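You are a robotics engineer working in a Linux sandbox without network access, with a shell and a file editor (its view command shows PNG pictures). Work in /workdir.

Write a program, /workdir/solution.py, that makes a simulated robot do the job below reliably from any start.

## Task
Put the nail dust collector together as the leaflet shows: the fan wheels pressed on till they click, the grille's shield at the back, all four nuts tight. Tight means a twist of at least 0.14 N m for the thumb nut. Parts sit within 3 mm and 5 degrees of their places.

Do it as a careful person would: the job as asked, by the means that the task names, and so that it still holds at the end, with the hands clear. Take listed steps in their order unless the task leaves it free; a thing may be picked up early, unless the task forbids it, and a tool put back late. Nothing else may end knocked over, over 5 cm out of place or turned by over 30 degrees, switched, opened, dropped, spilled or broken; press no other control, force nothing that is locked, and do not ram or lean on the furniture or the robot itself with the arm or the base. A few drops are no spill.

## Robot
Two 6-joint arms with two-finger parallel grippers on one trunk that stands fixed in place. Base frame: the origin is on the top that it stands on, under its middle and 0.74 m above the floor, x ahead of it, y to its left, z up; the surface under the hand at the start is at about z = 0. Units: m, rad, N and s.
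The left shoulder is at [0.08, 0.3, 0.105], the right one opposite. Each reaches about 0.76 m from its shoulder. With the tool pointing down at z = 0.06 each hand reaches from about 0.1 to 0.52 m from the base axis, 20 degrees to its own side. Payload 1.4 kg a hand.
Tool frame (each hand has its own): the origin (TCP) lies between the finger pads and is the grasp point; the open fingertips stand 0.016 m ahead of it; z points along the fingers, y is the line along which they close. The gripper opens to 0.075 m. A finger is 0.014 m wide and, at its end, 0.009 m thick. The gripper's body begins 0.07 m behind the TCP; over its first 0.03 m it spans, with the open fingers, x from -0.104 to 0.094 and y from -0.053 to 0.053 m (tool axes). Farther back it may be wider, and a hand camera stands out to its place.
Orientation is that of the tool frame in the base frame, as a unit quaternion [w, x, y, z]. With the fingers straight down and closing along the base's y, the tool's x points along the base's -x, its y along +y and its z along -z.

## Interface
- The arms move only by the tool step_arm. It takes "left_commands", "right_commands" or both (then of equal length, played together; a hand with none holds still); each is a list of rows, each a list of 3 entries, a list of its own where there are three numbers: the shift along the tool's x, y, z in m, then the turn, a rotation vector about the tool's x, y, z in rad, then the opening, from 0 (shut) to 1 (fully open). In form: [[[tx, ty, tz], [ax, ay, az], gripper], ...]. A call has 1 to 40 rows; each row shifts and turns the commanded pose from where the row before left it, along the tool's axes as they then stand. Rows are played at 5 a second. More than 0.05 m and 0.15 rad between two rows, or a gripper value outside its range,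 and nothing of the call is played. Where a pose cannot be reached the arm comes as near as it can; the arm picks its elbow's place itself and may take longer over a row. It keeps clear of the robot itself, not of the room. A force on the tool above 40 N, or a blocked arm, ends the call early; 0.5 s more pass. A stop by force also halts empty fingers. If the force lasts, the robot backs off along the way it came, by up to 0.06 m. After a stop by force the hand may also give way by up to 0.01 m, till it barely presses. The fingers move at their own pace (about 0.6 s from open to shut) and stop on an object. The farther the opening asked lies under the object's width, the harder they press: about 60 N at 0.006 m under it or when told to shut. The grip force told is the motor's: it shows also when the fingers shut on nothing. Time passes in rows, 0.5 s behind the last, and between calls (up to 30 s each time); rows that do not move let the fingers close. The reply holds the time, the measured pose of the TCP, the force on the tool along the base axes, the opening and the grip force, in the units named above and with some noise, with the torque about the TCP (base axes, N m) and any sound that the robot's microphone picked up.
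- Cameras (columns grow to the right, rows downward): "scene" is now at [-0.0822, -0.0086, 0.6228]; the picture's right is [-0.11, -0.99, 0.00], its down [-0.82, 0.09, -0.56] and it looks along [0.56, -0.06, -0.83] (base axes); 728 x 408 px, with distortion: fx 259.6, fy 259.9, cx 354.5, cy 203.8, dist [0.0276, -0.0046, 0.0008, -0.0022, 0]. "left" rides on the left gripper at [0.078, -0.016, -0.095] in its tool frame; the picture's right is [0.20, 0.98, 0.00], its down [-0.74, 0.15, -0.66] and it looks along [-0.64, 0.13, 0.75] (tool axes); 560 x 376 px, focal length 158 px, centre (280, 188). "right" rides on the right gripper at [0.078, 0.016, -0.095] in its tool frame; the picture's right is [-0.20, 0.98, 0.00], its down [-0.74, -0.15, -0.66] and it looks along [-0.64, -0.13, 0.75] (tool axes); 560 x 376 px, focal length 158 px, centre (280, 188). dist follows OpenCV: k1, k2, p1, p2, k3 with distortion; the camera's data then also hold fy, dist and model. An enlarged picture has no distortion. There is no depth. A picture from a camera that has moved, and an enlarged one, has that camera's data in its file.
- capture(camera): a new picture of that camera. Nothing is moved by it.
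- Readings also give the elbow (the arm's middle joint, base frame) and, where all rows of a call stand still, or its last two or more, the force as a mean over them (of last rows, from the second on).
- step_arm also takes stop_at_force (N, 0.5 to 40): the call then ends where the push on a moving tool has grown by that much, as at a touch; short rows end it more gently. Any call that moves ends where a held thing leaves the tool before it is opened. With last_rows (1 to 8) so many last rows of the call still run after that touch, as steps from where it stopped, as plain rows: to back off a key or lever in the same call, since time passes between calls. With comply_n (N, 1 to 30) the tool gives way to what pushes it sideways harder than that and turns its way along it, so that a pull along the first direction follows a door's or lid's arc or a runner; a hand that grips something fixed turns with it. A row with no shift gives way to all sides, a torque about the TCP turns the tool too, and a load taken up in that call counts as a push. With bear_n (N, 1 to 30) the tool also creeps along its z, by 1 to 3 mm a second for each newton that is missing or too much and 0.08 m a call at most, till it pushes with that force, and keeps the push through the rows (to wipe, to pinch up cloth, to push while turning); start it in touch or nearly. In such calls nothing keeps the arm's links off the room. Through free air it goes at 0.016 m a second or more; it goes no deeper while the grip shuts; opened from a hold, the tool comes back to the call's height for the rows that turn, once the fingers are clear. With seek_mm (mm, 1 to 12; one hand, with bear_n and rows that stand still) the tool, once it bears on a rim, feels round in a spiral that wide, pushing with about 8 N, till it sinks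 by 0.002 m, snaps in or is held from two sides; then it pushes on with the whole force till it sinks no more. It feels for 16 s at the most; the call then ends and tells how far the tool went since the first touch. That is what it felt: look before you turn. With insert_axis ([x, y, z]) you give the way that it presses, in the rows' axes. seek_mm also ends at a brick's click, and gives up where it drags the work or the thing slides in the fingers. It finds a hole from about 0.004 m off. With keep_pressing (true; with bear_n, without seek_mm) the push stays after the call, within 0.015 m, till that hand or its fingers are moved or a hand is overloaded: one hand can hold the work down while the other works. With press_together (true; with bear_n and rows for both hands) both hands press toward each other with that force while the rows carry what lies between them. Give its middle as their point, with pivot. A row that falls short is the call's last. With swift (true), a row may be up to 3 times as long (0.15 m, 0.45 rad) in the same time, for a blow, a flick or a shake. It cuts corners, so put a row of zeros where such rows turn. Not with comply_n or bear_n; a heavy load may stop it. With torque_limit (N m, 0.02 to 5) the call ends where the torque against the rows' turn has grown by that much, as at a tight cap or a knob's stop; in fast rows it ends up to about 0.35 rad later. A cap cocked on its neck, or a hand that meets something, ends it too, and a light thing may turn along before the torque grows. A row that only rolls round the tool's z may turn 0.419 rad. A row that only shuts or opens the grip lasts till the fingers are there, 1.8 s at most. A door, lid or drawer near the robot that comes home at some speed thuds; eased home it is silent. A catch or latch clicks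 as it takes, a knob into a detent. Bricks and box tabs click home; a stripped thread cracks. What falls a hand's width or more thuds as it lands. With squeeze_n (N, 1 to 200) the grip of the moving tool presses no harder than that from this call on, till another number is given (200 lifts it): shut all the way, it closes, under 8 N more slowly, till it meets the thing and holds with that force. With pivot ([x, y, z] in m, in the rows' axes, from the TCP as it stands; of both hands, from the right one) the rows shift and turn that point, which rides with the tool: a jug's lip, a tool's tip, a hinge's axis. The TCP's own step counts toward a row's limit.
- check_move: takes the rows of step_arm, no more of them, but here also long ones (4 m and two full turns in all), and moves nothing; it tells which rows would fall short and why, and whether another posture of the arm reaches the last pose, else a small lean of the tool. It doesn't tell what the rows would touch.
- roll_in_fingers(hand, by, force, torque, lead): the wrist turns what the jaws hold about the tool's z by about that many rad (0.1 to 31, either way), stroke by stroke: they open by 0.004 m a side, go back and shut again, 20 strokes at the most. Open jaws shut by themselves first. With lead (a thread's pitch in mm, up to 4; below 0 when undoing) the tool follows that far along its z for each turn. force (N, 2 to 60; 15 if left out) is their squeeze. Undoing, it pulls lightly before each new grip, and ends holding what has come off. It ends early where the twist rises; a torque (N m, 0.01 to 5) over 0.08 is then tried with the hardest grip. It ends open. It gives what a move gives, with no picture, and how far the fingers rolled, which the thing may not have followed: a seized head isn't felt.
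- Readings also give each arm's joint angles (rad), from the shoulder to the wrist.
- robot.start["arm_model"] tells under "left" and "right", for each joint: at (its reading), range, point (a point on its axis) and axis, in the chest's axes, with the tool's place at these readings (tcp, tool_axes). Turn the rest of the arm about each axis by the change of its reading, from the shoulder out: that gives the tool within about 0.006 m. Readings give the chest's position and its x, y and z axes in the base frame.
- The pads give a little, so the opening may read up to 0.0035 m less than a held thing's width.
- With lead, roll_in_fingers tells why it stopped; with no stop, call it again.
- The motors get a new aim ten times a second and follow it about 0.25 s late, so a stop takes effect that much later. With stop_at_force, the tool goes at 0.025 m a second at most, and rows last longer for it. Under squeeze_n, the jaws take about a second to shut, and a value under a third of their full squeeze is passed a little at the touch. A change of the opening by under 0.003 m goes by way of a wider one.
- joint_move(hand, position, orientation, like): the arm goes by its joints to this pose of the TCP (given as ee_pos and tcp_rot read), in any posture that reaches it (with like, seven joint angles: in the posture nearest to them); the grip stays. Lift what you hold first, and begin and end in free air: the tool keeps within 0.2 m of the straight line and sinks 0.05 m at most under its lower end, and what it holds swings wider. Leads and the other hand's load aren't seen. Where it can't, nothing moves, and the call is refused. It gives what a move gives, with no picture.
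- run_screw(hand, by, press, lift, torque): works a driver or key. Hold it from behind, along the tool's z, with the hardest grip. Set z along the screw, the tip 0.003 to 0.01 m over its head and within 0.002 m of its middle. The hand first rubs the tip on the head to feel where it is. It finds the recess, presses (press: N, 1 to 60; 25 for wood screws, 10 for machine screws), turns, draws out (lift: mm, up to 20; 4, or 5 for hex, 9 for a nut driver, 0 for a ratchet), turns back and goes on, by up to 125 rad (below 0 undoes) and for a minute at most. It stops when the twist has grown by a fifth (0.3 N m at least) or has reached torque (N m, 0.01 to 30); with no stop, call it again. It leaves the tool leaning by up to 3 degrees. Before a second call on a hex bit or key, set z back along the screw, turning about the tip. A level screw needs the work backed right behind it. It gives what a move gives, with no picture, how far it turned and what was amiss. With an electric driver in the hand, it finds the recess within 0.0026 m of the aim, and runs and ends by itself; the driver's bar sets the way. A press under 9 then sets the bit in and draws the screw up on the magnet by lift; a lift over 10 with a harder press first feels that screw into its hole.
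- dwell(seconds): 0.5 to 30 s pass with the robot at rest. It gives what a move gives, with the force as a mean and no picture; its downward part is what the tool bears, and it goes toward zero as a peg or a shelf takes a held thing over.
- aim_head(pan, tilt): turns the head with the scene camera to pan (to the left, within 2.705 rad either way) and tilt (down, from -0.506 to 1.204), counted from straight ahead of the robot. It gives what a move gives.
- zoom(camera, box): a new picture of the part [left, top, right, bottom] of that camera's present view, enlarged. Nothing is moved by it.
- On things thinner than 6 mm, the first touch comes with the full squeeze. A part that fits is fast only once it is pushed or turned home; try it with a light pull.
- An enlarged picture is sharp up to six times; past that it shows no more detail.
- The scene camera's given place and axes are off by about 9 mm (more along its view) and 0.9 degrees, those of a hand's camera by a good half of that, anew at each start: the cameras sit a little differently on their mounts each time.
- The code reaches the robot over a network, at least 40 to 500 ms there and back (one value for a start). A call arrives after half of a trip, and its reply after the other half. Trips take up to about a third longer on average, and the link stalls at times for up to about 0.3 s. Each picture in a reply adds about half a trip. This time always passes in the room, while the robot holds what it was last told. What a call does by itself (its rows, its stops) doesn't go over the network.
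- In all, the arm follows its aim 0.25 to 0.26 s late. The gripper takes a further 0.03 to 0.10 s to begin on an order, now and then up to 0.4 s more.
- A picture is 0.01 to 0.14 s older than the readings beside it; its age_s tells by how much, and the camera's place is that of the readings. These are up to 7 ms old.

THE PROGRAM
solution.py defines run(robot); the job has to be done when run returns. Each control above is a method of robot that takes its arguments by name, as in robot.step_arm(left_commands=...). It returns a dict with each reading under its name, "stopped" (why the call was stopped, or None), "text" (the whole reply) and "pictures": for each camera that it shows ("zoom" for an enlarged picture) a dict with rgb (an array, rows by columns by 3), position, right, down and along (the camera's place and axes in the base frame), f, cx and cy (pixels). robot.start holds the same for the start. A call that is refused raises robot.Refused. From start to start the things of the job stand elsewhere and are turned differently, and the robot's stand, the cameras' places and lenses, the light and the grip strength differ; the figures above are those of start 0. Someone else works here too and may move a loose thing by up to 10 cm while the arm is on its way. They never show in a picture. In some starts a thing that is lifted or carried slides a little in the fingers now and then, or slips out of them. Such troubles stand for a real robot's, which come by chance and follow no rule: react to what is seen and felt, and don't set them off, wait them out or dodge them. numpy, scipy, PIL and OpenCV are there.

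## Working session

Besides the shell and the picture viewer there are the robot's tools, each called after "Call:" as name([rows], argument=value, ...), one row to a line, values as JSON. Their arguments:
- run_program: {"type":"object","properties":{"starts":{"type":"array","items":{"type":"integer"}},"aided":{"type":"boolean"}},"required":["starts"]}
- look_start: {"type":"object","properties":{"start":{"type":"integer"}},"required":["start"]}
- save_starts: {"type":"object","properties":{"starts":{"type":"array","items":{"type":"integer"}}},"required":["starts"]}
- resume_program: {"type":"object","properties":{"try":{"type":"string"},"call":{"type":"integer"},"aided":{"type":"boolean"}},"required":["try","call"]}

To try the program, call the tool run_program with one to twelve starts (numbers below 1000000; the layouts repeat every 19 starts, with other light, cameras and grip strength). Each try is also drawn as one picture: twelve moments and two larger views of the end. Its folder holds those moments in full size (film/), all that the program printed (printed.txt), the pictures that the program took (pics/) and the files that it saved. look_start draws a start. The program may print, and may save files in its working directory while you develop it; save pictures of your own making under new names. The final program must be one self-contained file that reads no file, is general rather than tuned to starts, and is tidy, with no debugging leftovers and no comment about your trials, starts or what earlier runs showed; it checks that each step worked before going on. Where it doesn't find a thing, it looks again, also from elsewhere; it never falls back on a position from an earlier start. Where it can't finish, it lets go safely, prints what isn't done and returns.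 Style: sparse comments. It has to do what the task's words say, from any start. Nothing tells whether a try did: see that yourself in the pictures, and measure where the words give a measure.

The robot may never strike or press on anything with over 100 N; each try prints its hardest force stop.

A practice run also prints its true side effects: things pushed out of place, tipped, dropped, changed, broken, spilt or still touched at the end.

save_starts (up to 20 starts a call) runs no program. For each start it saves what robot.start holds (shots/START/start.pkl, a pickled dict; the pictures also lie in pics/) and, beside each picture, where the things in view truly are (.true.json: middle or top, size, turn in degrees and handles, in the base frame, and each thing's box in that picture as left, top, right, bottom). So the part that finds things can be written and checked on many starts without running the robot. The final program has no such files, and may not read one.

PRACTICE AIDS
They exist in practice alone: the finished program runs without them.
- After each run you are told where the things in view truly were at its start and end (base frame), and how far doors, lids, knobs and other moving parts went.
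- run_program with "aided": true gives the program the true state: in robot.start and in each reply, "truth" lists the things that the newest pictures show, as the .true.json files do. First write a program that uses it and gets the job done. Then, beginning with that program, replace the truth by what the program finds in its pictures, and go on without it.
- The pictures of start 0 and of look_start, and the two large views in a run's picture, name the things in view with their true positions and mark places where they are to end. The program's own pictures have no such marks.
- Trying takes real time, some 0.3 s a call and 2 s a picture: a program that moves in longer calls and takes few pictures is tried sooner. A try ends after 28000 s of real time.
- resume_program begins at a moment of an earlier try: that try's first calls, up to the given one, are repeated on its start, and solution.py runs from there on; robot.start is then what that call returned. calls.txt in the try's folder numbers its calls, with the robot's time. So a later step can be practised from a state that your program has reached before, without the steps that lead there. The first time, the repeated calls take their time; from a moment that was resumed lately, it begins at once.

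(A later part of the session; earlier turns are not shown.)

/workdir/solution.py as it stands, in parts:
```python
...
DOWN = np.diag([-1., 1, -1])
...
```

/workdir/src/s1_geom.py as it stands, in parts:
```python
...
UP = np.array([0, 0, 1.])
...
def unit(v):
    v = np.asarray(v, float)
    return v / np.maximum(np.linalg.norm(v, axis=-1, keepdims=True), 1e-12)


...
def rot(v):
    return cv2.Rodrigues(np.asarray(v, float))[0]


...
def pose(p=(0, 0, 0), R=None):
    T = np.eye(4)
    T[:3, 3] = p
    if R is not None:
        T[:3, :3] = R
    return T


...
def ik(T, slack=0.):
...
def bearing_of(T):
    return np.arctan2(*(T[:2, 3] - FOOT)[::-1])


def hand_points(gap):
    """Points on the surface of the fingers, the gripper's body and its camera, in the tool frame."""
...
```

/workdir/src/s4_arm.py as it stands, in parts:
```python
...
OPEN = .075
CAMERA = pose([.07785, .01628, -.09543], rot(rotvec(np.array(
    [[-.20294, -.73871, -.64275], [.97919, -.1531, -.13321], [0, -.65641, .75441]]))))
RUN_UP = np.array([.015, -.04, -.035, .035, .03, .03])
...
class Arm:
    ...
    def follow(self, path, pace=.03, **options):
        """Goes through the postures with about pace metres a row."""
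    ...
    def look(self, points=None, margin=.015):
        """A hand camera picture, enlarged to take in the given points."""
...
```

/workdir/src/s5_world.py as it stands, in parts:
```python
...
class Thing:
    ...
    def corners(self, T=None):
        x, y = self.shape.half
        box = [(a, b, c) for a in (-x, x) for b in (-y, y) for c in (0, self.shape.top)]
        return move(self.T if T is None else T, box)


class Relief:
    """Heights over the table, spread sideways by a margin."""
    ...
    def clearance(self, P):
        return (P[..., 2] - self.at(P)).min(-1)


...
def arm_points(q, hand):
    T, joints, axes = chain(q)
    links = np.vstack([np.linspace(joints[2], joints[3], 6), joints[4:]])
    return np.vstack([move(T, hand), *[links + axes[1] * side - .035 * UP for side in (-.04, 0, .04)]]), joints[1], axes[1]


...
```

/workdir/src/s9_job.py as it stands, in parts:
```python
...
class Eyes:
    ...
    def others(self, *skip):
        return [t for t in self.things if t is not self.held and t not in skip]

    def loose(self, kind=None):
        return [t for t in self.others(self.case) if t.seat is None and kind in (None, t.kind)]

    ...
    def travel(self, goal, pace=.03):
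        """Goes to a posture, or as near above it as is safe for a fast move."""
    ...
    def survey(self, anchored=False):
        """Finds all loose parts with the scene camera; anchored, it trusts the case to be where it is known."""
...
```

```bash
cd /workdir; cat src/t1_fit.py dev/hook.py dev/mk.py dev/e9.py dev/st.py dev/t6.py dev/t7.py dev/t5.py dev/sv.py dev/o.py
```

```text
class Job(Hands):
    def fetch(self, kind, seat):
        for _ in range(7):
            if not self.loose(kind):
                self.survey()
            if not self.loose(kind):
                self.search(kind)
            thing = min(self.loose(kind), key=lambda t: abs(reach_of(t.T) - .25))
            self.bring_near(thing)
            holds = self.holds(thing, self.case.T @ seat)
            note('fetch', kind, thing.T[:2, 3] / MM, [round(c, 1) for c, _ in holds[:3]])
            if not holds:
                self.stow(thing)
            elif self.pick(thing, holds[0][1]):
                return thing
        raise Trouble(f'the {kind} could not be picked up')

    def sight_held(self, loosely):
        """Measures how the part sits in the fingers."""
        arm, thing = self.arm, self.held
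        self.check_held()
        view = arm.look(thing.corners(arm.tool @ inv(self.grip)), .008)
        camera = inv(arm.mount)
        for slack in (1, 5) if loosely else (.4, 1, 5):
            spread = np.array([1.5 * MM, .6 * MM, 1.5 * MM, .7 * DEG, 2 * DEG, .5 * DEG]) * [slack, 1, slack, 1, slack, 1]
            spread = np.sqrt(adjoint(self.grip) ** 2 @ spread ** 2)
            if thing.shape.round:
                spread[5] = .001
            seen, quality, _ = locate(view, thing.shape, camera @ inv(self.grip), spread, 2 * slack * MM * view.f / .125)
            note('held', slack, round(quality, 2), untwist(inv(self.grip) @ inv(seen) @ camera) / MMDEG, pic=(view, thing.shape, seen))
            if quality > GOOD[thing.kind]:
                self.grip = inv(seen) @ camera
                return
        self.put_back()

    def put_back(self):
        kind = self.held.kind
        self.put(self.held.T)
        raise Trouble(f'the {kind} sits badly in the fingers')

    def sight_case(self, across=.003):
        view = self.arm.look(self.case.corners(), .005)
        for across in (across, .012):
            T, quality = self.measure(self.case, view, across=across, turn=across * 4)
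            if quality > GOOD['case']:
                self.set_case(T)
                return T
        raise Trouble('the case is not where it was')

    def height(self, place):
        return move(inv(place), (self.arm.tool @ inv(self.grip))[:3, 3])[2]

    def posture(self, place, height):
        q = ik(place @ pose(height * UP) @ self.grip, .03)
        if q is None:
            self.put_back()
        return q

    def insert(self, seat):
        arm, thing, kind = self.arm, self.held, self.held.kind
        rim = SEATS[kind][1] * MM
        arm.shift(UP * .03)
        self.sight_held(True)
        cost, place = best_turn(kind, self.case.T @ seat, self.grip, self.seat_room(thing))
        note('turn', round(cost, 1))
        if cost == np.inf:
            self.put_back()
        seat = inv(self.case.T) @ place
        clear = max(.088 - seat[2, 3], rim + .015)
        self.travel(above(self.posture(place, 0), clear))
        arm.settle(above(self.posture(place, 0), clear), tolerance=2 * MM)
        self.check_held()
        place = self.sight_case() @ seat
        points = move(inv(self.grip), thing.shape.sole[::7])
        for attempt in range(5):
            q = self.posture(place, rim)
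            lift = dip(q, .005)
            if attempt == 0:
                arm.follow([above(q, h) - arm.lag + RUN_UP / 2 for h in np.arange(clear - rim, .009, -.01)], .012)
            miss = arm.settle(q - lift, points, .45 * MM)
            self.sight_held(False)
            place = self.sight_case(.0015) @ seat
            off = (move(inv(place) @ fk(arm.q + lift), move(inv(self.grip), thing.shape.sole))
                   - thing.shape.sole - rim * UP)
            if thing.shape.round:
                off = off.mean(0, keepdims=True)
            note('hover', round(miss / MM, 2), untwist(inv(place) @ fk(arm.q + lift) @ inv(self.grip)) / MMDEG)
            if np.abs(off[:, :2]).max() < (.55 + .15 * attempt) * MM:
                break
        arm.play([arm.aim + lift * k for k in (.4, .8, 1.2, 1.6, 2, 2.4, 2.8)])
        note('dipped', untwist(inv(place) @ arm.tool @ inv(self.grip)) / MMDEG, self.sounds())
        if self.height(place) < rim - .002:
            arm.follow([self.posture(place, h) - arm.lag for h in np.arange(self.height(place) - .002, -.004, -.002)], .004)
            note('lowered', untwist(inv(place) @ arm.tool @ inv(self.grip)) / MMDEG, self.sounds())
        base = arm.aim.copy()
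        for force in (4, 8, 14, 20, 26) if kind == 'wheel' else (3,):
            arm.play([(arm.aim + base + lead(arm.q, -force * UP)) / 2, base + lead(arm.q, -force * UP)])
            note('pressed', force, untwist(inv(place) @ arm.tool @ inv(self.grip)) / MMDEG, arm.reply['right_wrist_force'], self.sounds())
        if kind == 'nut':
            self.screw(place)
        thing.seat = seat
        self.release(.006, clear)
        case = self.sight_case()
        T, quality = self.measure(thing, arm.look(thing.corners(), .008), case @ seat, .002, .003, .03, .02)
        note('seated', kind, round(quality, 2), untwist(inv(case @ seat) @ T) / MMDEG)

    def seat_room(self, thing):
        return Room([], self.fixed, OPEN) if thing.kind == 'rest' else self.room(thing, .006, .002)

    def sounds(self):
        return [line for line in self.arm.reply['text'].split('\n') if not line.startswith(('left_', 'right_', 'chest', 'head', 'clock'))]

    def screw(self, place):
        arm = self.arm
        for _ in range(8):
            arm.read(self.robot.roll_in_fingers(hand='right', by=15, force=15, torque=.2, lead=.8))
            arm.adrift = True
            note('rolled', untwist(inv(place) @ arm.tool @ inv(self.grip)) / MMDEG, arm.gap / MM, arm.reply['stopped'], self.sounds())
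            if arm.reply['stopped']:
                break

    def step(self, kind, index):
        seat = pose(np.array(SEATS[kind][0][index]) * MM)
        thing = self.fetch(kind, seat)
        self.insert(seat)
        self.seated[kind, index] = thing

    def prepare(self):
        self.survey()
        self.calibrate(5)
        self.survey(anchored=True)
        self.move_case()

    def work(self):
        if not self.calibration.sights:
            self.prepare()
            checkpoint(self)
        for kind, index in ORDER:
            if (kind, index) not in self.seated:
                self.step(kind, index)
                checkpoint(self)


def run(robot):
    Job(robot).work()


import pickle as _pickle, time as _time, base64 as _b64, zlib as _zlib, traceback as _tb
np.set_printoptions(precision=1, suppress=True, linewidth=200)
MMDEG = np.repeat([MM, DEG], 3)
class Logged:
    def __init__(s, robot, n=0):
        s._r = robot; s.start = robot.start; s.Refused = robot.Refused; s.n = n; s.clock = 0; s.log = []
    def __getattr__(s, name):
        f = getattr(s._r, name)
        def g(**k):
            s.n += 1
            r = f(**k); s.clock = r.get('clock', s.clock)
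            s.log.append((s.n, name, k, {a: b for a, b in r.items() if a != 'pictures'}))
            if r.get('stopped'): note('STOPPED', name, r['stopped'])
            for line in r['text'].split('\n'):
                if 'thud' in line or 'crack' in line: note('HEARD', line)
            return r
        return g
_L = None
_file = open('log.txt', 'w')
_count = [0]
def note(*a, pic=None):
    tag = ''
    if pic:
        view, shape, T = pic; im = view.rgb.copy(); _count[0] += 1
        im[(view.mask > 0) & (cv2.erode(view.mask, np.ones((3, 3))) == 0)] = (0, 255, 255)
        try:
            for p in view.visible(shape, T, (), 5)[1]: cv2.circle(im, tuple(np.rint(p * 16).astype(int)), 9, (255, 0, 0), -1, cv2.LINE_AA, 4)
        except Exception: pass
        tag = f'#{_count[0]}'; cv2.imwrite(f'o{_count[0]:03d}.jpg', im[..., ::-1], [cv2.IMWRITE_JPEG_QUALITY, 90])
        if DEV.get('views', 1): _views.append((_count[0], _L.n, view.T, view.f, view.centre, T, _job and _job.arm.gap, _job and _job.arm.mount))
    print(f'{_L.n} {_L.clock:.0f}s', *a, tag, file=_file, flush=True)
_views = []
_job = None
def checkpoint(job):
    robot = job.robot; job.robot = job.arm.robot = None; reply = job.arm.reply; job.arm.reply = {k: v for k, v in reply.items() if k != 'pictures'}
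    def plain(o, seen):
        if isinstance(o, (Eyes, Arm, Calibration, Thing)):
            if id(o) in seen: return ('@ref', seen[id(o)])
            seen[id(o)] = len(seen); k = seen[id(o)]
            return ('@obj', type(o).__name__, k, {a: plain(b, seen) for a, b in o.__dict__.items() if a != 'shape'})
        if isinstance(o, list): return [plain(x, seen) for x in o]
        if isinstance(o, dict): return {a: plain(b, seen) for a, b in o.items()}
        return o
    whole = {k: (v if k != 'rgb' else v * 0) for k, v in robot.start['pictures']['right'].items()}
    open(f'state{_L.n}.z', 'wb').write(_zlib.compress(_pickle.dumps((_L.n, plain(job, {}), whole)), 9))
    job.robot = job.arm.robot = robot
    note('CHECKPOINT', len(job.seated))
    if len(job.seated) >= DEV.get('until', 99): raise KeyboardInterrupt
def _restore(o, seen):
    if isinstance(o, tuple) and o and isinstance(o[0], str) and o[0] == '@ref': return seen[o[1]]
    if isinstance(o, tuple) and o and isinstance(o[0], str) and o[0] == '@obj':
        x = seen[o[2]] = object.__new__(globals()[o[1]])
        for a, b in o[3].items(): setattr(x, a, _restore(b, seen))
        if o[1] == 'Thing': x.shape = SHAPES[x.kind]
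        return x
    if isinstance(o, list): return [_restore(x, seen) for x in o]
    if isinstance(o, dict): return {a: _restore(b, seen) for a, b in o.items()}
    return o
def run(robot):
    global _L, _job
    t = _time.time(); _L = Logged(robot)
    if DEV.get('state'):
        _L.n, state, whole = _pickle.loads(_zlib.decompress(_b64.b64decode(DEV['state'])))
        _L.start = dict(robot.start, pictures={'right': whole})
        _job = _restore(state, {}); _job.robot = _job.arm.robot = _L
        for a, b in DEV.get('defaults', {}).items(): _job.__dict__.setdefault(a, b)
    else:
        _job = Job(_L)
    try: (experiment if 'experiment' in globals() else Job.work)(_job)
    except KeyboardInterrupt: pass
    except Exception:
        note(_tb.format_exc()); print(_tb.format_exc()[-300:])
    finally:
        _pickle.dump((_L.log, _views), open('log.pkl', 'wb')); note('real', round(_time.time() - t), 'cpu', round(_time.process_time()))
import sys,glob,base64
DEV={};extra=''
for a in sys.argv[1:]:
    k,v=a.split('=')
    if k=='state': DEV[k]=base64.b64encode(open(v,'rb').read()).decode()
    elif k=='exp': extra=open(v).read()
    else: DEV[k]=eval(v)
s=''.join(open(f).read() for f in sorted(glob.glob('/workdir/src/[st][1-9]*.py')))
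open('/workdir/solution.py','w').write(s+f'\n\nDEV = {DEV!r}\n'+open('/workdir/dev/hook.py').read()+extra)
def experiment(job):
    job.survey();job.calibrate(5);job.survey(anchored=True);arm=job.arm;out=[];rng=np.random.default_rng(1)
    things=[job.case]*8+job.loose('grille')*9+job.loose('wheel')*4+job.loose('guard')*4+job.loose('filter')*2+job.loose('motor')*2
    for i,t in enumerate(things):
        f=lookouts(t.T[:3,3]+.02*UP,Relief(job.others(),job.fixed,.02),.17 if t.shape.round else .2,i)
        f=[o for o in f if o[0]<4]
        if not f: continue
        q=f[rng.integers(len(f))][1]
        try: job.travel(q+RUN_UP*rng.choice([-1,1],6))
        except Trouble: continue
        before=arm.reading.copy();arm.follow([q],.01);way=arm.reading-before
        view=arm.look(t.corners(),.03);T,quality=job.measure(t,view,across=.012,depth=.01,lean=.03)
        seen,quality,H=locate(view,t.shape,inv(view.T)@T,[.01,.01,.01,.05,.05,.001 if t.shape.round else .05],4,job.occluders(view,t))
        out.append((t.kind,t.T,arm.reading.copy(),way,seen,quality,H))
    _pickle.dump((out,job.calibration.sights,job.calibration.x),open('sights.pkl','wb'))
from lib import *
import zlib
for _f in sorted(glob.glob('/workdir/src/t[1-9]*.py')): exec(compile(open(_f).read(),_f,'exec'))
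_h=open('/workdir/dev/hook.py').read();exec(_h[_h.index('def _restore'):_h.index('def run')])
MMDEG=np.repeat([MM,DEG],3)
def note(*a,**k): pass
def state(fn):
    n,s,w=pickle.loads(zlib.decompress(open(fn,'rb').read()));return _restore(s,{})
def replay(run,k):
    log,views=pickle.load(open(run+'/log.pkl','rb'));_,n,T,f,c,seen,gap,mount=[v for v in views if v[0]==k][0]
    fn=[x for x in sorted(glob.glob(run+'/pics/*.png')) if int(x.split('/')[-1].split('_')[0])<=n];fn=max(fn,key=lambda x:int(x.split('/')[-1].split('_')[0]))
    v=View(load(fn));v.T=T
    for side in (-1, 1):
        v.cover(move(inv(mount), np.array([(x, side * (gap / MM / 2 + y), z) for z, xs, ys in ((18, (-9, 9), (-2, 5)), (-20, (-45, 14), (-2, 10)), (-66, (-70, 17), (-2, 27))) for x in xs for y in ys]) * MM))
    return v,seen,[l for l in log if l[0]<=n and 'right_ee_pos' in l[3]][-1][3]
from st import *
ims=[]
for run,ks in(('runs/014_start2',range(1,7)),('runs/013_start2',(1,2,3))):
  for k in ks:
    v,seen,r=replay(run,k);v.T=fk(np.delete(r['right_joint angles'],2))@CAMERA;T0=inv(v.T)@flat(.495,-.262,143*DEG);t0=time.time()
    q0=v.fit(SHAPES['case'],seen,[.01]*3+[.05]*3)[1]
    T,q,_=locate(v,SHAPES['case'],T0,[.02,.02,.012,.05,.05,.07],40,rounds=3);print(round(q0,2),round(q,2),untwist(inv(T0)@T)/MMDEG,round(time.time()-t0,1))
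from st import *
from lay import layout
from scipy.optimize import least_squares
def data(run,s):
    out,sights,x=pickle.load(open(run+'/sights.pkl','rb'));th=layout(s);D=[]
    def truth(kind,T):
        t=min([t for t in th if t['name'].endswith(kind)],key=lambda t:np.linalg.norm(np.array(t['centre'][:2])-T[:2,3]));G=flat(*t['centre'][:2],t['yaw']*DEG)
        if SHAPES[kind].round:G=flat(*t['centre'][:2],yaw_of(T))
        elif abs(wrap(yaw_of(G)-yaw_of(T)))>2:G=G@flat(0,0,np.pi)
        return (kind,*t['centre']),G
    for kind,T,rd,way,seen,q,H in out:
        if q>.6:D.append((*truth(kind,T),rd,way,seen,np.linalg.inv(H+np.eye(6))))
    for rd,s,T,cov in sights:D.append((*truth('case',out[0][1]),rd,-RUN_UP,T,cov))
    return D
def gfk(q,d):
    R,t=np.eye(3),np.zeros(3)
    for i,(p,a,ang) in enumerate(zip(JOINT_POINTS,JOINT_AXES,q-Q_ZERO)):
        t=t+R@d[i,:3];P=R@p+t;R=R@rot(d[i,3:])@rot(a*ang);t=P-R@p
    return pose(t,R)@TOOL_ZERO
def grav(q):
    T,P,A=chain(q);ms=[(1.2,(P[1]+P[2])/2,2),(1.0,(P[2]+P[3])/2,3),(.4,P[4],4),(.9,move(T,[-.03,0,-.09]),6)]
    return np.array([sum(m*np.cross(A[j],c-P[j])@(-9.8*UP) for m,c,k in ms if j<k) for j in range(6)])
TERMS=dict(off=(6,3*DEG),mount=(6,[4*MM]*3+[.7*DEG]*3),flex=(6,[.003,.003,.003,.03,.03,.03]),back=(6,.3*DEG),gain=(6,.03),trans=(18,8*MM),rots=(18,1*DEG),pivot=(6,1.),sin=(12,1*DEG),base=(3,20*MM),cart=(3,3*DEG),piv1=(1,2.))
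def solve(D,use,show=False):
    keys=sorted({d[0] for d in D});sig=np.concatenate([np.broadcast_to(TERMS[u][1],TERMS[u][0]) for u in use]);n=len(sig);G=[grav(d[2]) for d in D]
    def res(x):
        p={u:np.zeros(v[0]) for u,v in TERMS.items()};i=0
        for u in use:p[u]=x[i:i+TERMS[u][0]]*sig[i:i+TERMS[u][0]];i+=TERMS[u][0]
        r=[x];o=[];e=[]
        for (key,T0,rd,way,seen,cov),g in zip(D,G):
            q=rd+p['off']+p['flex']*g+p['back']*np.sign(way)+p['gain']*(rd-[0,.5,1.4,1,1.57,0])+p['sin'][:6]*np.sin(2*rd)+p['sin'][6:]*np.cos(2*rd)
            d=np.c_[p['trans'].reshape(6,3),p['rots'].reshape(6,3)];d[0,:3]+=p['base'];T=gfk(q,d)
            Tr,P,A=chain(rd);T[:3,3]-=((p['pivot']+p['piv1'])*p['off'])@np.cross(A,Tr[:3,3]-P);T[:3,:3]=rot(p['cart'])@T[:3,:3]
            k=keys.index(key);m=untwist(inv(seen)@inv(T@CAMERA@twist(p['mount']))@T0@flat(*x[n+3*k:n+3*k+3]*[.4*MM,.4*MM,.3*DEG]));o.append(m/MMDEG);e.append(np.r_[T[:3,3]-Tr[:3,3],rotvec(Tr[:3,:3].T@T[:3,:3])]/MMDEG)
            r.append(np.linalg.solve(np.linalg.cholesky(cov+np.diag(np.repeat([.4*MM,.12*DEG],3)**2)),m))
        res.o,res.p,res.e=np.array(o),p,np.array(e);return np.concatenate(r)
    s=least_squares(res,np.zeros(n+3*len(keys)),loss='soft_l1',f_scale=2,max_nfev=12);res(s.x)
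    print(use,round(s.cost),np.median(np.abs(res.o),0))
    if show:
        for u in use:print('  ',u,res.p[u]/(MM if u in('trans','base') else MMDEG if u=='mount' else 1 if u in('gain','pivot','piv1') else DEG))
        print('   tcp error rms',np.sqrt((res.e**2).mean(0)))
    return res
if __name__=='__main__':
    D=data('runs/014_start4',4);print(len(D))
    solve(D,['off','mount','flex'],1)
    for u in('back','gain','trans','rots','pivot','sin','base','cart'):solve(D,['off','mount','flex',u])
from lib import *
from sv import data
PARK=np.array([0,-.35,.85,.3,1.57,0])
COUNT=dict(case=1,grille=1,rest=1,guard=1,filter=2,wheel=2,motor=2,nut=4)
for k in MERIT: MERIT[k]=0.03
ims=[]
for r in sorted(glob.glob('runs/012*')):
    w,tiles,tr=data(r);v=mosaic(tiles);cover_robot(v,PARK);out=r[-2:];t0=time.time();things=[];im=v.rgb.copy()
    for k,n in COUNT.items():
        P=np.array([t['centre'][:2]+[t['yaw']] for t in tr if t['name'].endswith(k)])
        c=find(v,k,(.38,-.28),.5,count=n+(k!='case'),slack=6 if k=='case' else 1)
        if k=='case':
            T=c[0][1];v.T=flat(*P[0,:2],P[0,2]*DEG)@inv(T)@v.T;c[0]=(c[0][0],flat(*P[0,:2],P[0,2]*DEG))
        out+=f' {k[:3]}:'+','.join((f'[{d/MM:.0f}]' if d<.025 else 'X')+f'{m*100:.0f}' for m,T in c[:n+1] for d in[np.linalg.norm(P[:,:2]-T[:2,3],axis=1).min()])
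        for m,T in c[:n]:
            draw(v,SHAPES[k],inv(v.T)@T,img=im)
            for H in hulls(SHAPES[k],T): v.cover(move(inv(v.T),H))
        if k=='case':
            w=View(w);w.T=v.T;T=find_leaflet(w,P[0,:2]);t=[t for t in json.load(open(r+'/truth.json'))+json.load(open(f'shots/{int(r[-2:])%19}/pics/000_scene.true.json'))['things'] if t['name'].endswith('leaflet')]
            if t: d=untwist(inv(flat(*t[0]['centre'][:2],t[0]['yaw']*DEG))@T);out+=f' leaf {d[0]/MM:.0f} {d[1]/MM:.0f} {d[5]/DEG:.0f}'
            for H in hulls(SHAPES['leaflet'],T): v.cover(move(inv(v.T),H))
    print(out,round(time.time()-t0,1))
    im[v.mask>0,2]=160
    ims.append(im[:900,150:])
sheet(ims[:2]+ims[7:9],'view/a.png',2,.55)
from lib import *
def mosaic(tiles,f=1080):
    half=np.array([.65,.54]);size=(2*half*f).astype(int)
    rgb=np.zeros((size[1],size[0],3),np.uint8)
    for t in tiles:
        k=f/t['f'];A=np.c_[k*np.eye(2),size/2-.5-k*(np.array([t['cx'],t['cy']])-.5)]
        cv2.warpAffine(t['rgb'],A,size.tolist(),rgb,cv2.INTER_LINEAR,cv2.BORDER_TRANSPARENT)
    return dict(tiles[0],rgb=rgb,f=f,cx=size[0]/2,cy=size[1]/2)
def data(run):
    fs=sorted(glob.glob(run+'/pics/*.png'));fs=[f for f in fs if '/000_' not in f]
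    i=[k for k,f in enumerate(fs) if f.endswith('scene.png')][0]
    tr=[]
    try:
      for t in json.load(open(run+'/truth.json')):
        if not any(t['name']==u['name'] and np.allclose(t['centre'],u['centre']) for u in tr): tr.append(t)
    except FileNotFoundError: pass
    return load(fs[i]),[load(f) for f in fs[i+1:i+7]],tr
if __name__=='__main__':
    ims=[]
    for r in sorted(glob.glob('runs/012*')):
        w,tiles,tr=data(r);print(r,len(tr),[round(t['f']) for t in tiles]);ims.append(mosaic(tiles)['rgb'])
    sheet(ims[:6],'view/a.png',3,.47)
import sys,glob
sys.path.insert(0,'/workdir/dev')
from vt import sheet
r=sorted(glob.glob(f'/workdir/runs/{sys.argv[1]}*'))[-1];n=[int(x) for x in sys.argv[2:]]
sheet([f'{r}/o{i:03d}.jpg' for i in n],'/workdir/view/a.png',min(3,len(n)) if len(n)!=4 else 2)
```

View /workdir/start0/pics/000_scene.png

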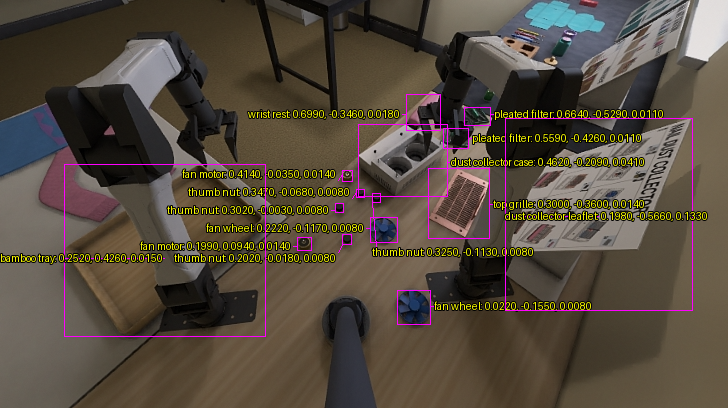

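```bash
cd /workdir; ls runs/ | tail -30; ls runs/014_start2 runs/014_start2/pics; cat runs/014_start2/log.txt | cut -c1-200; cat dev/lib.py dev/vt.py dev/lay.py; python3 dev/o.py 014_start2 1 2 3 4 5 6
```

```text
002_start0
003_start0
004_start0
005_start0
005_start1
005_start2
006_start0
006_start7
006_start9
007_start0
007_start7
008_start7
009_start2
009_start7
010_start0
010_start7
011_start0
012_start19
012_start20
012_start21
012_start22
012_start23
012_start24
012_start25
012_start26
012_start27
012_start28
013_start2
014_start2
014_start4
runs/014_start2:
calls.txt
film
film.png
log.pkl
log.txt
o001.jpg
o002.jpg
o003.jpg
o004.jpg
o005.jpg
o006.jpg
pics
printed.txt
solution.py

runs/014_start2/pics:
000_left.json
000_left.png
000_right.json
000_right.png
000_scene.json
000_scene.png
004_scene.json
004_scene.png
005_zoom.json
005_zoom.png
006_zoom.json
006_zoom.png
007_zoom.json
007_zoom.png
008_zoom.json
008_zoom.png
009_zoom.json
009_zoom.png
010_zoom.json
010_zoom.png
014_right.json
014_right.png
018_right.json
018_right.png
021_right.json
021_right.png
025_right.json
025_right.png
029_right.json
029_right.png
032_right.json
032_right.png
9 7s survey grille [(np.float64(0.72), 315.0, -409.0)] 
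9 7s survey rest [(np.float64(0.56), 715.0, -432.0)] 
9 7s survey guard [(np.float64(0.72), 484.0, -583.0)] 
9 7s survey filter [(np.float64(0.49), 655.0, -522.0), (np.float64(0.45), 546.0, -476.0)] 
9 7s survey wheel [(np.float64(0.82), 59.0, -109.0), (np.float64(0.66), 188.0, -235.0)] 
9 7s survey motor [(np.float64(0.42), 285.0, 6.0), (np.float64(0.41), 259.0, -110.0)] 
9 7s survey nut [(np.float64(0.41), 166.0, -98.0), (np.float64(0.39), 227.0, -157.0), (np.float64(0.35), 343.0, -124.0), (np.float64(0.35), 397.0, -19.0)] 
12 34s calibrate 0.61 [ 0.  -0.2  0.7  3.8 -1.8  3. ] [ 4.5  1.  -4.8] #1
15 41s calibrate 0.5 [ 0.  -0.2  0.7  3.8 -1.8  3. ] [ 4.5  1.  -4.8] #2
18 45s calibrate 0.61 [-0.  -0.2  1.3  4.2 -3.3  1.9] [ 4.1 -2.4 -8. ] #3
21 52s calibrate 0.58 [-0.  -0.2  1.3  4.2 -3.3  1.9] [ 4.1 -2.4 -8. ] #4
24 56s calibrate 0.51 [-0.  -0.2  1.3  4.2 -3.3  1.9] [ 4.1 -2.4 -8. ] #5
27 60s calibrate 0.55 [-0.  -0.2  1.3  4.2 -3.3  1.9] [ 4.1 -2.4 -8. ] #6
27 60s Traceback (most recent call last):
  File "solution.py", line 1720, in run
    try: (experiment if 'experiment' in globals() else Job.work)(_job)
         ~~~~~~~~~~~~~~~~~~~~~~~~~~~~~~~~~~~~~~~~~~~~~~~~~~~~~~~^^^^^^
  File "solution.py", line 1727, in experiment
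    job.survey();job.calibrate(5);job.survey(anchored=True);arm=job.arm;out=[];rng=np.random.default_rng(1)
                 ~~~~~~~~~~~~~^^^
  File "solution.py", line 1267, in calibrate
    raise Trouble('the case is not where it was')
<run_path>.Trouble: the case is not where it was
 
27 60s real 81 cpu 24 
import glob,pickle,sys,time,json
for _f in sorted(glob.glob('/workdir/src/s[1-9]*.py')): exec(compile(open(_f).read(),_f,'exec'))
from vt import load,sheet
np.set_printoptions(precision=2,suppress=True,linewidth=200)
def draw(view,shape,T,k=1,img=None,colour=(255,0,0),others=()):
    if img is None:
        img=cv2.resize(view.rgb,None,fx=k,fy=k,interpolation=cv2.INTER_CUBIC)
        m=cv2.resize(view.mask,None,fx=k,fy=k,interpolation=cv2.INTER_NEAREST);img[(m>0)&(cv2.erode(m,np.ones((3,3)))==0)]=(0,255,255)
    P,u,n=view.visible(shape,T,others,gap=5)
    for p in (u+.5)*k-.5: cv2.circle(img,tuple(np.rint(p*16).astype(int)),10,colour,-1,cv2.LINE_AA,4)
    return img
import json,glob,sys,numpy as np,cv2
from PIL import Image
def load(fn):
    d=json.load(open(fn[:-4]+'.json')); d={k:(np.array(v) if isinstance(v,list) else v) for k,v in d.items()}; d['rgb']=np.array(Image.open(fn).convert('RGB')); return d
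def sheet(ims,fn,cols=2,scale=1):
    ims=[np.array(Image.open(i).convert('RGB')) if isinstance(i,str) else i for i in ims]
    ims=[np.dstack([i]*3) if i.ndim==2 else i for i in ims]
    H=max(i.shape[0] for i in ims);W=max(i.shape[1] for i in ims)
    rows=(len(ims)+cols-1)//cols
    o=np.zeros((rows*H,cols*W,3),np.uint8)
    for k,i in enumerate(ims): o[k//cols*H:k//cols*H+i.shape[0],k%cols*W:k%cols*W+i.shape[1]]=i
    if scale!=1:o=cv2.resize(o,None,fx=scale,fy=scale,interpolation=cv2.INTER_AREA if scale<1 else cv2.INTER_CUBIC)
    Image.fromarray(o).save(fn)
if __name__=='__main__':
    sheet(sys.argv[3:],sys.argv[1],int(sys.argv[2]))
import json,glob,numpy as np,cv2
def layout(s):
    th=[]
    for f in glob.glob(f'shots/{s}/pics/*.true.json'):
        for t in json.load(open(f))['things']:
            if not any(np.allclose(t['centre'],u['centre']) and t['name']==u['name'] for u in th): th.append(t)
    return th
COL={'case':(120,120,120),'motor':(200,160,0),'wheel':(0,80,255),'nut':(0,0,0),'guard':(60,60,90),'filter':(0,170,90),'grille':(210,110,70),'rest':(255,120,180),'leaflet':(200,200,200)}
def canvas():
    return np.full((340,380,3),255,np.uint8)
def px(p): return (int((p[0]+.1)*400*16),int((.15-p[1])*380*16*400/380))
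def drawlay(th,title):
    im=canvas()
    for r in (.2,.3,.42,.5,.7): cv2.circle(im,px((.06,-.3)),int(r*400*16),(230,230,230) if r!=.42 else (255,190,190),1,cv2.LINE_AA,4)
    cv2.line(im,px((0.2,.203)),px((1,-.597)),(0,0,0),1,cv2.LINE_AA,4);cv2.circle(im,px((.06,-.3)),16*20,(0,0,0),1,cv2.LINE_AA,4);cv2.circle(im,px((0,0)),16*12,(0,0,0),1,cv2.LINE_AA,4)
    for t in th:
        k=t['name'].split()[-1];c=COL.get(k,(220,220,160));a=np.radians(t['yaw']);R=np.array([[np.cos(a),-np.sin(a)],[np.sin(a),np.cos(a)]]);ce=np.array(t['centre'][:2]);s=np.array(t['size'][:2])/2
        if k in('motor','wheel','nut'): cv2.circle(im,px(ce),int(s[0]*400*16),c,-1,cv2.LINE_AA,4);continue
        cv2.polylines(im,[np.array([px(ce+R@(s*d)) for d in ((1,1),(1,-1),(-1,-1),(-1,1))])],True,c,2,cv2.LINE_AA,4)
        if k=='case':
            for x in(-.098,.098):
                for y in(-.0065,.0655):cv2.circle(im,px(ce+R@[x,y]),32,(255,0,0),-1,cv2.LINE_AA,4)
        if k=='grille':cv2.line(im,px(ce+R@[-.045,.045]),px(ce+R@[.045,.045]),c,3,cv2.LINE_AA,4)
        if k in('guard','filter'):cv2.line(im,px(ce+R@[0,-.025]),px(ce+R@[0,.025]),c,2,cv2.LINE_AA,4)
    cv2.putText(im,title,(330,25),0,.7,(0,0,0),2);cv2.rectangle(im,(0,0),(379,339),(0,0,0));return im
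if __name__=='__main__':
    from vt import sheet
    sheet([drawlay(layout(s),str(s)) for s in range(19)],'view/a.png',5)
```

View /workdir/view/a.png

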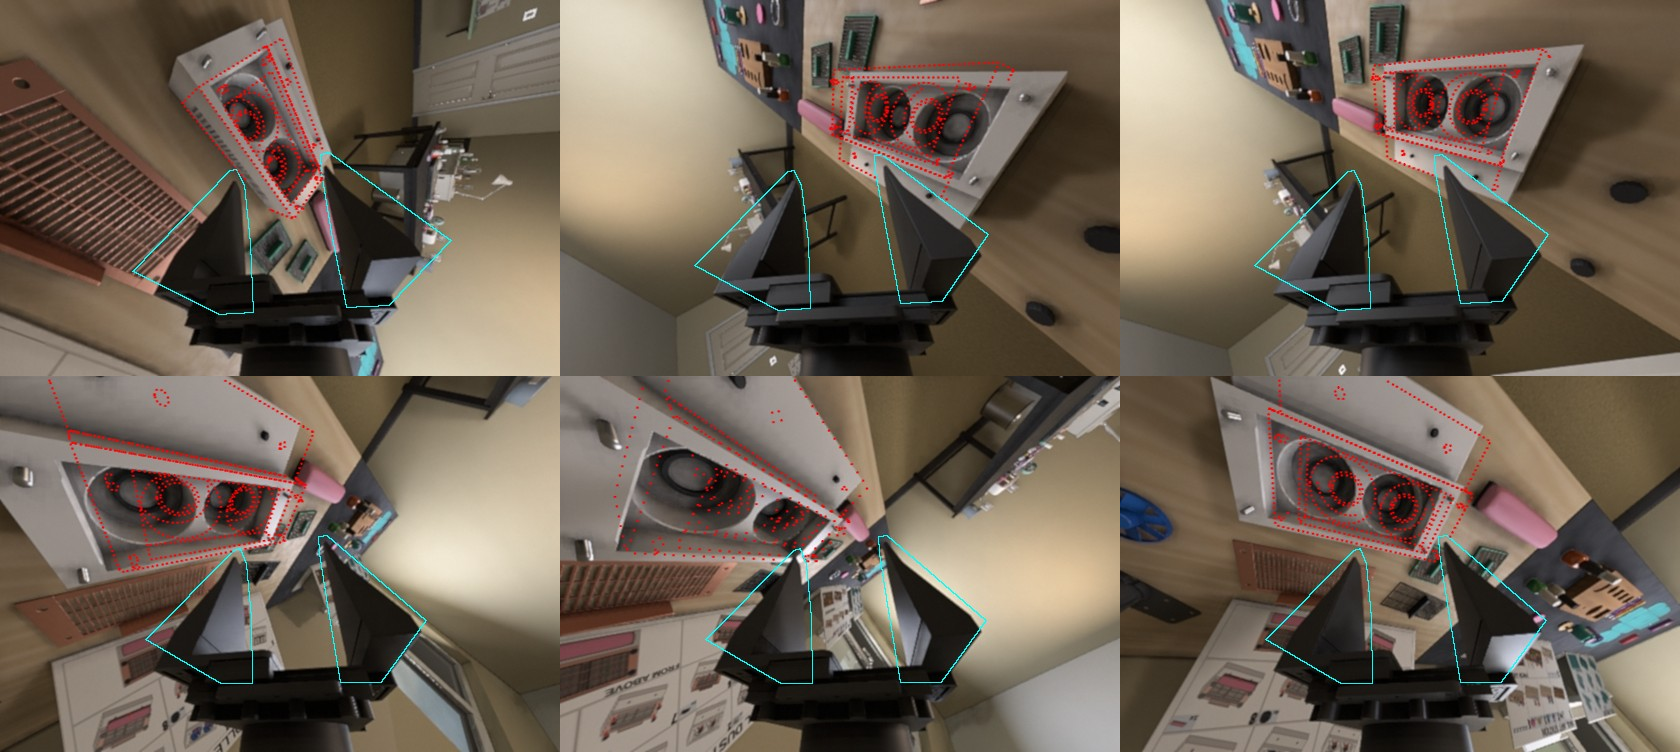

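```bash
cd /workdir; cat > dev/e10.py <<'EOF'
def experiment(job):
    job.survey();arm=job.arm;out=[];rng=np.random.default_rng(1)
    relief=Relief(job.others(),job.fixed,.04);hand=hand_points(OPEN)
    things=[job.case]*14+job.loose('grille')*8+job.loose('wheel')*3+job.loose('guard')*2
    for i,t in enumerate(things):
        target=t.T[:3,3]+.03*UP;facing=rot([0,0,bearing_of(t.T)])
        for side, lean, roll, u, v, far in rng.uniform([-.7, -1.1, -1.7, -.35, -.55, .2], [.7, 0.1, 1.7, .35, -.35, .3], (4000, 6)):
            far=.36 if i<2 else far
            R = facing @ rot([side, lean, 0]) @ DOWN @ rot([0, 0, roll])
            ray = CAMERA[:3, :3] @ unit([u, v, 1])
            q = ik(pose(target - R @ (ray * far + CAMERA[:3, 3]), R), -.06) if R[2] @ ray < -.7 else None
            if q is not None and relief.clearance(arm_points(q, hand)[0]) > .05: break
        else: continue
        try: job.travel(q+RUN_UP*rng.choice([-1,1],6))
        except Trouble: continue
        before=arm.reading.copy();arm.follow([q],.01);way=arm.reading-before
        view=arm.look(t.corners(),.06)
        out.append((t.kind,t.T,arm.reading.copy(),way,view.rgb,view.f,view.centre,view.mask))
    open('sights.z','wb').write(_zlib.compress(_pickle.dumps(out)))
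EOF
python3 dev/mk.py exp=dev/e10.py; python3 dev/t5.py
```

```text
19 cas:[0]53 leaf -28 3 -1 gri:[3]71 res:[13]51 gua:[7]58,X21 fil:[4]46,[3]42,X5 whe:[3]76,[2]66 mot:[2]37,[4]32 nut:[2]31,[2]30,[3]30,[2]25,X8 19.1
20 cas:[0]56 leaf -10 -0 0 gri:[1]82 res:[19]46 gua:[2]65,X26 fil:[2]41,[1]31,X5 whe:[3]53,[4]39 mot:[4]28,X3 nut:[2]37,[4]34,[2]34,[4]26,X8 24.3
21 cas:[0]54 leaf 38 -28 -2 gri:[2]69 res:[7]48 gua:[5]74,X28 fil:[4]47,[2]45,X6 whe:[1]77,[1]65 mot:[3]41,[3]37 nut:[3]39,[3]38,[2]35,[3]30,X7 21.5
22 cas:[0]49 leaf -11 2 -0 gri:[3]65 res:[14]54 gua:[5]64 fil:[4]40,[4]40,X6 whe:[3]62,[2]53 mot:[3]38,[3]35 nut:[3]32,[2]30,[3]28,[2]27,X6 15.7
23 cas:[0]53 leaf -15 0 0 gri:[2]82 res:[3]38 gua:[2]66,X19 fil:[1]45,[1]39,X4 whe:[2]65,[2]59 mot:[3]39,[3]37 nut:[3]31,[3]31,[2]26,[4]26,X8 23.6
24 cas:[0]53 leaf -7 1 -0 gri:[2]71 res:X47 gua:[5]60,X9 fil:[2]38,[7]29,X4 whe:[1]52,[1]48 mot:[3]39,[2]39 nut:[2]39,[1]39,[3]36,[2]35,X7 21.7
25 cas:[0]41 leaf -9 3 0 gri:[2]66 res:[12]38 gua:[6]66,X19 fil:[2]43,[1]32,X11 whe:[1]76,[1]65 mot:[5]31,[5]28 nut:[2]35,[3]32,[2]28,[3]24,X7 22.5
26 cas:[0]44 leaf -15 8 1 gri:[3]75 res:[3]52 gua:[4]61,X21 fil:[7]41,[7]31 whe:[2]61,[3]59 mot:[5]40,[4]26,X3 nut:[4]29,[4]28,[3]26,[4]24,X6 20.0
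27 cas:[0]47 leaf -7 1 -0 gri:[1]70 res:[17]55 gua:[10]60,X9 fil:[1]44,[1]19,X4 whe:[1]73,[1]67 mot:[5]29,[5]28 nut:[3]35,[3]34,[2]27,[2]27,X7 21.6
28 cas:[0]55 leaf -13 0 -1 gri:[2]72 res:[2]44 gua:[11]48,X21 fil:[3]44,[2]43,X12 whe:[3]74,[2]63 mot:[3]37,[3]35 nut:[2]35,[2]33,[3]33,[2]26,X9 28.9
```

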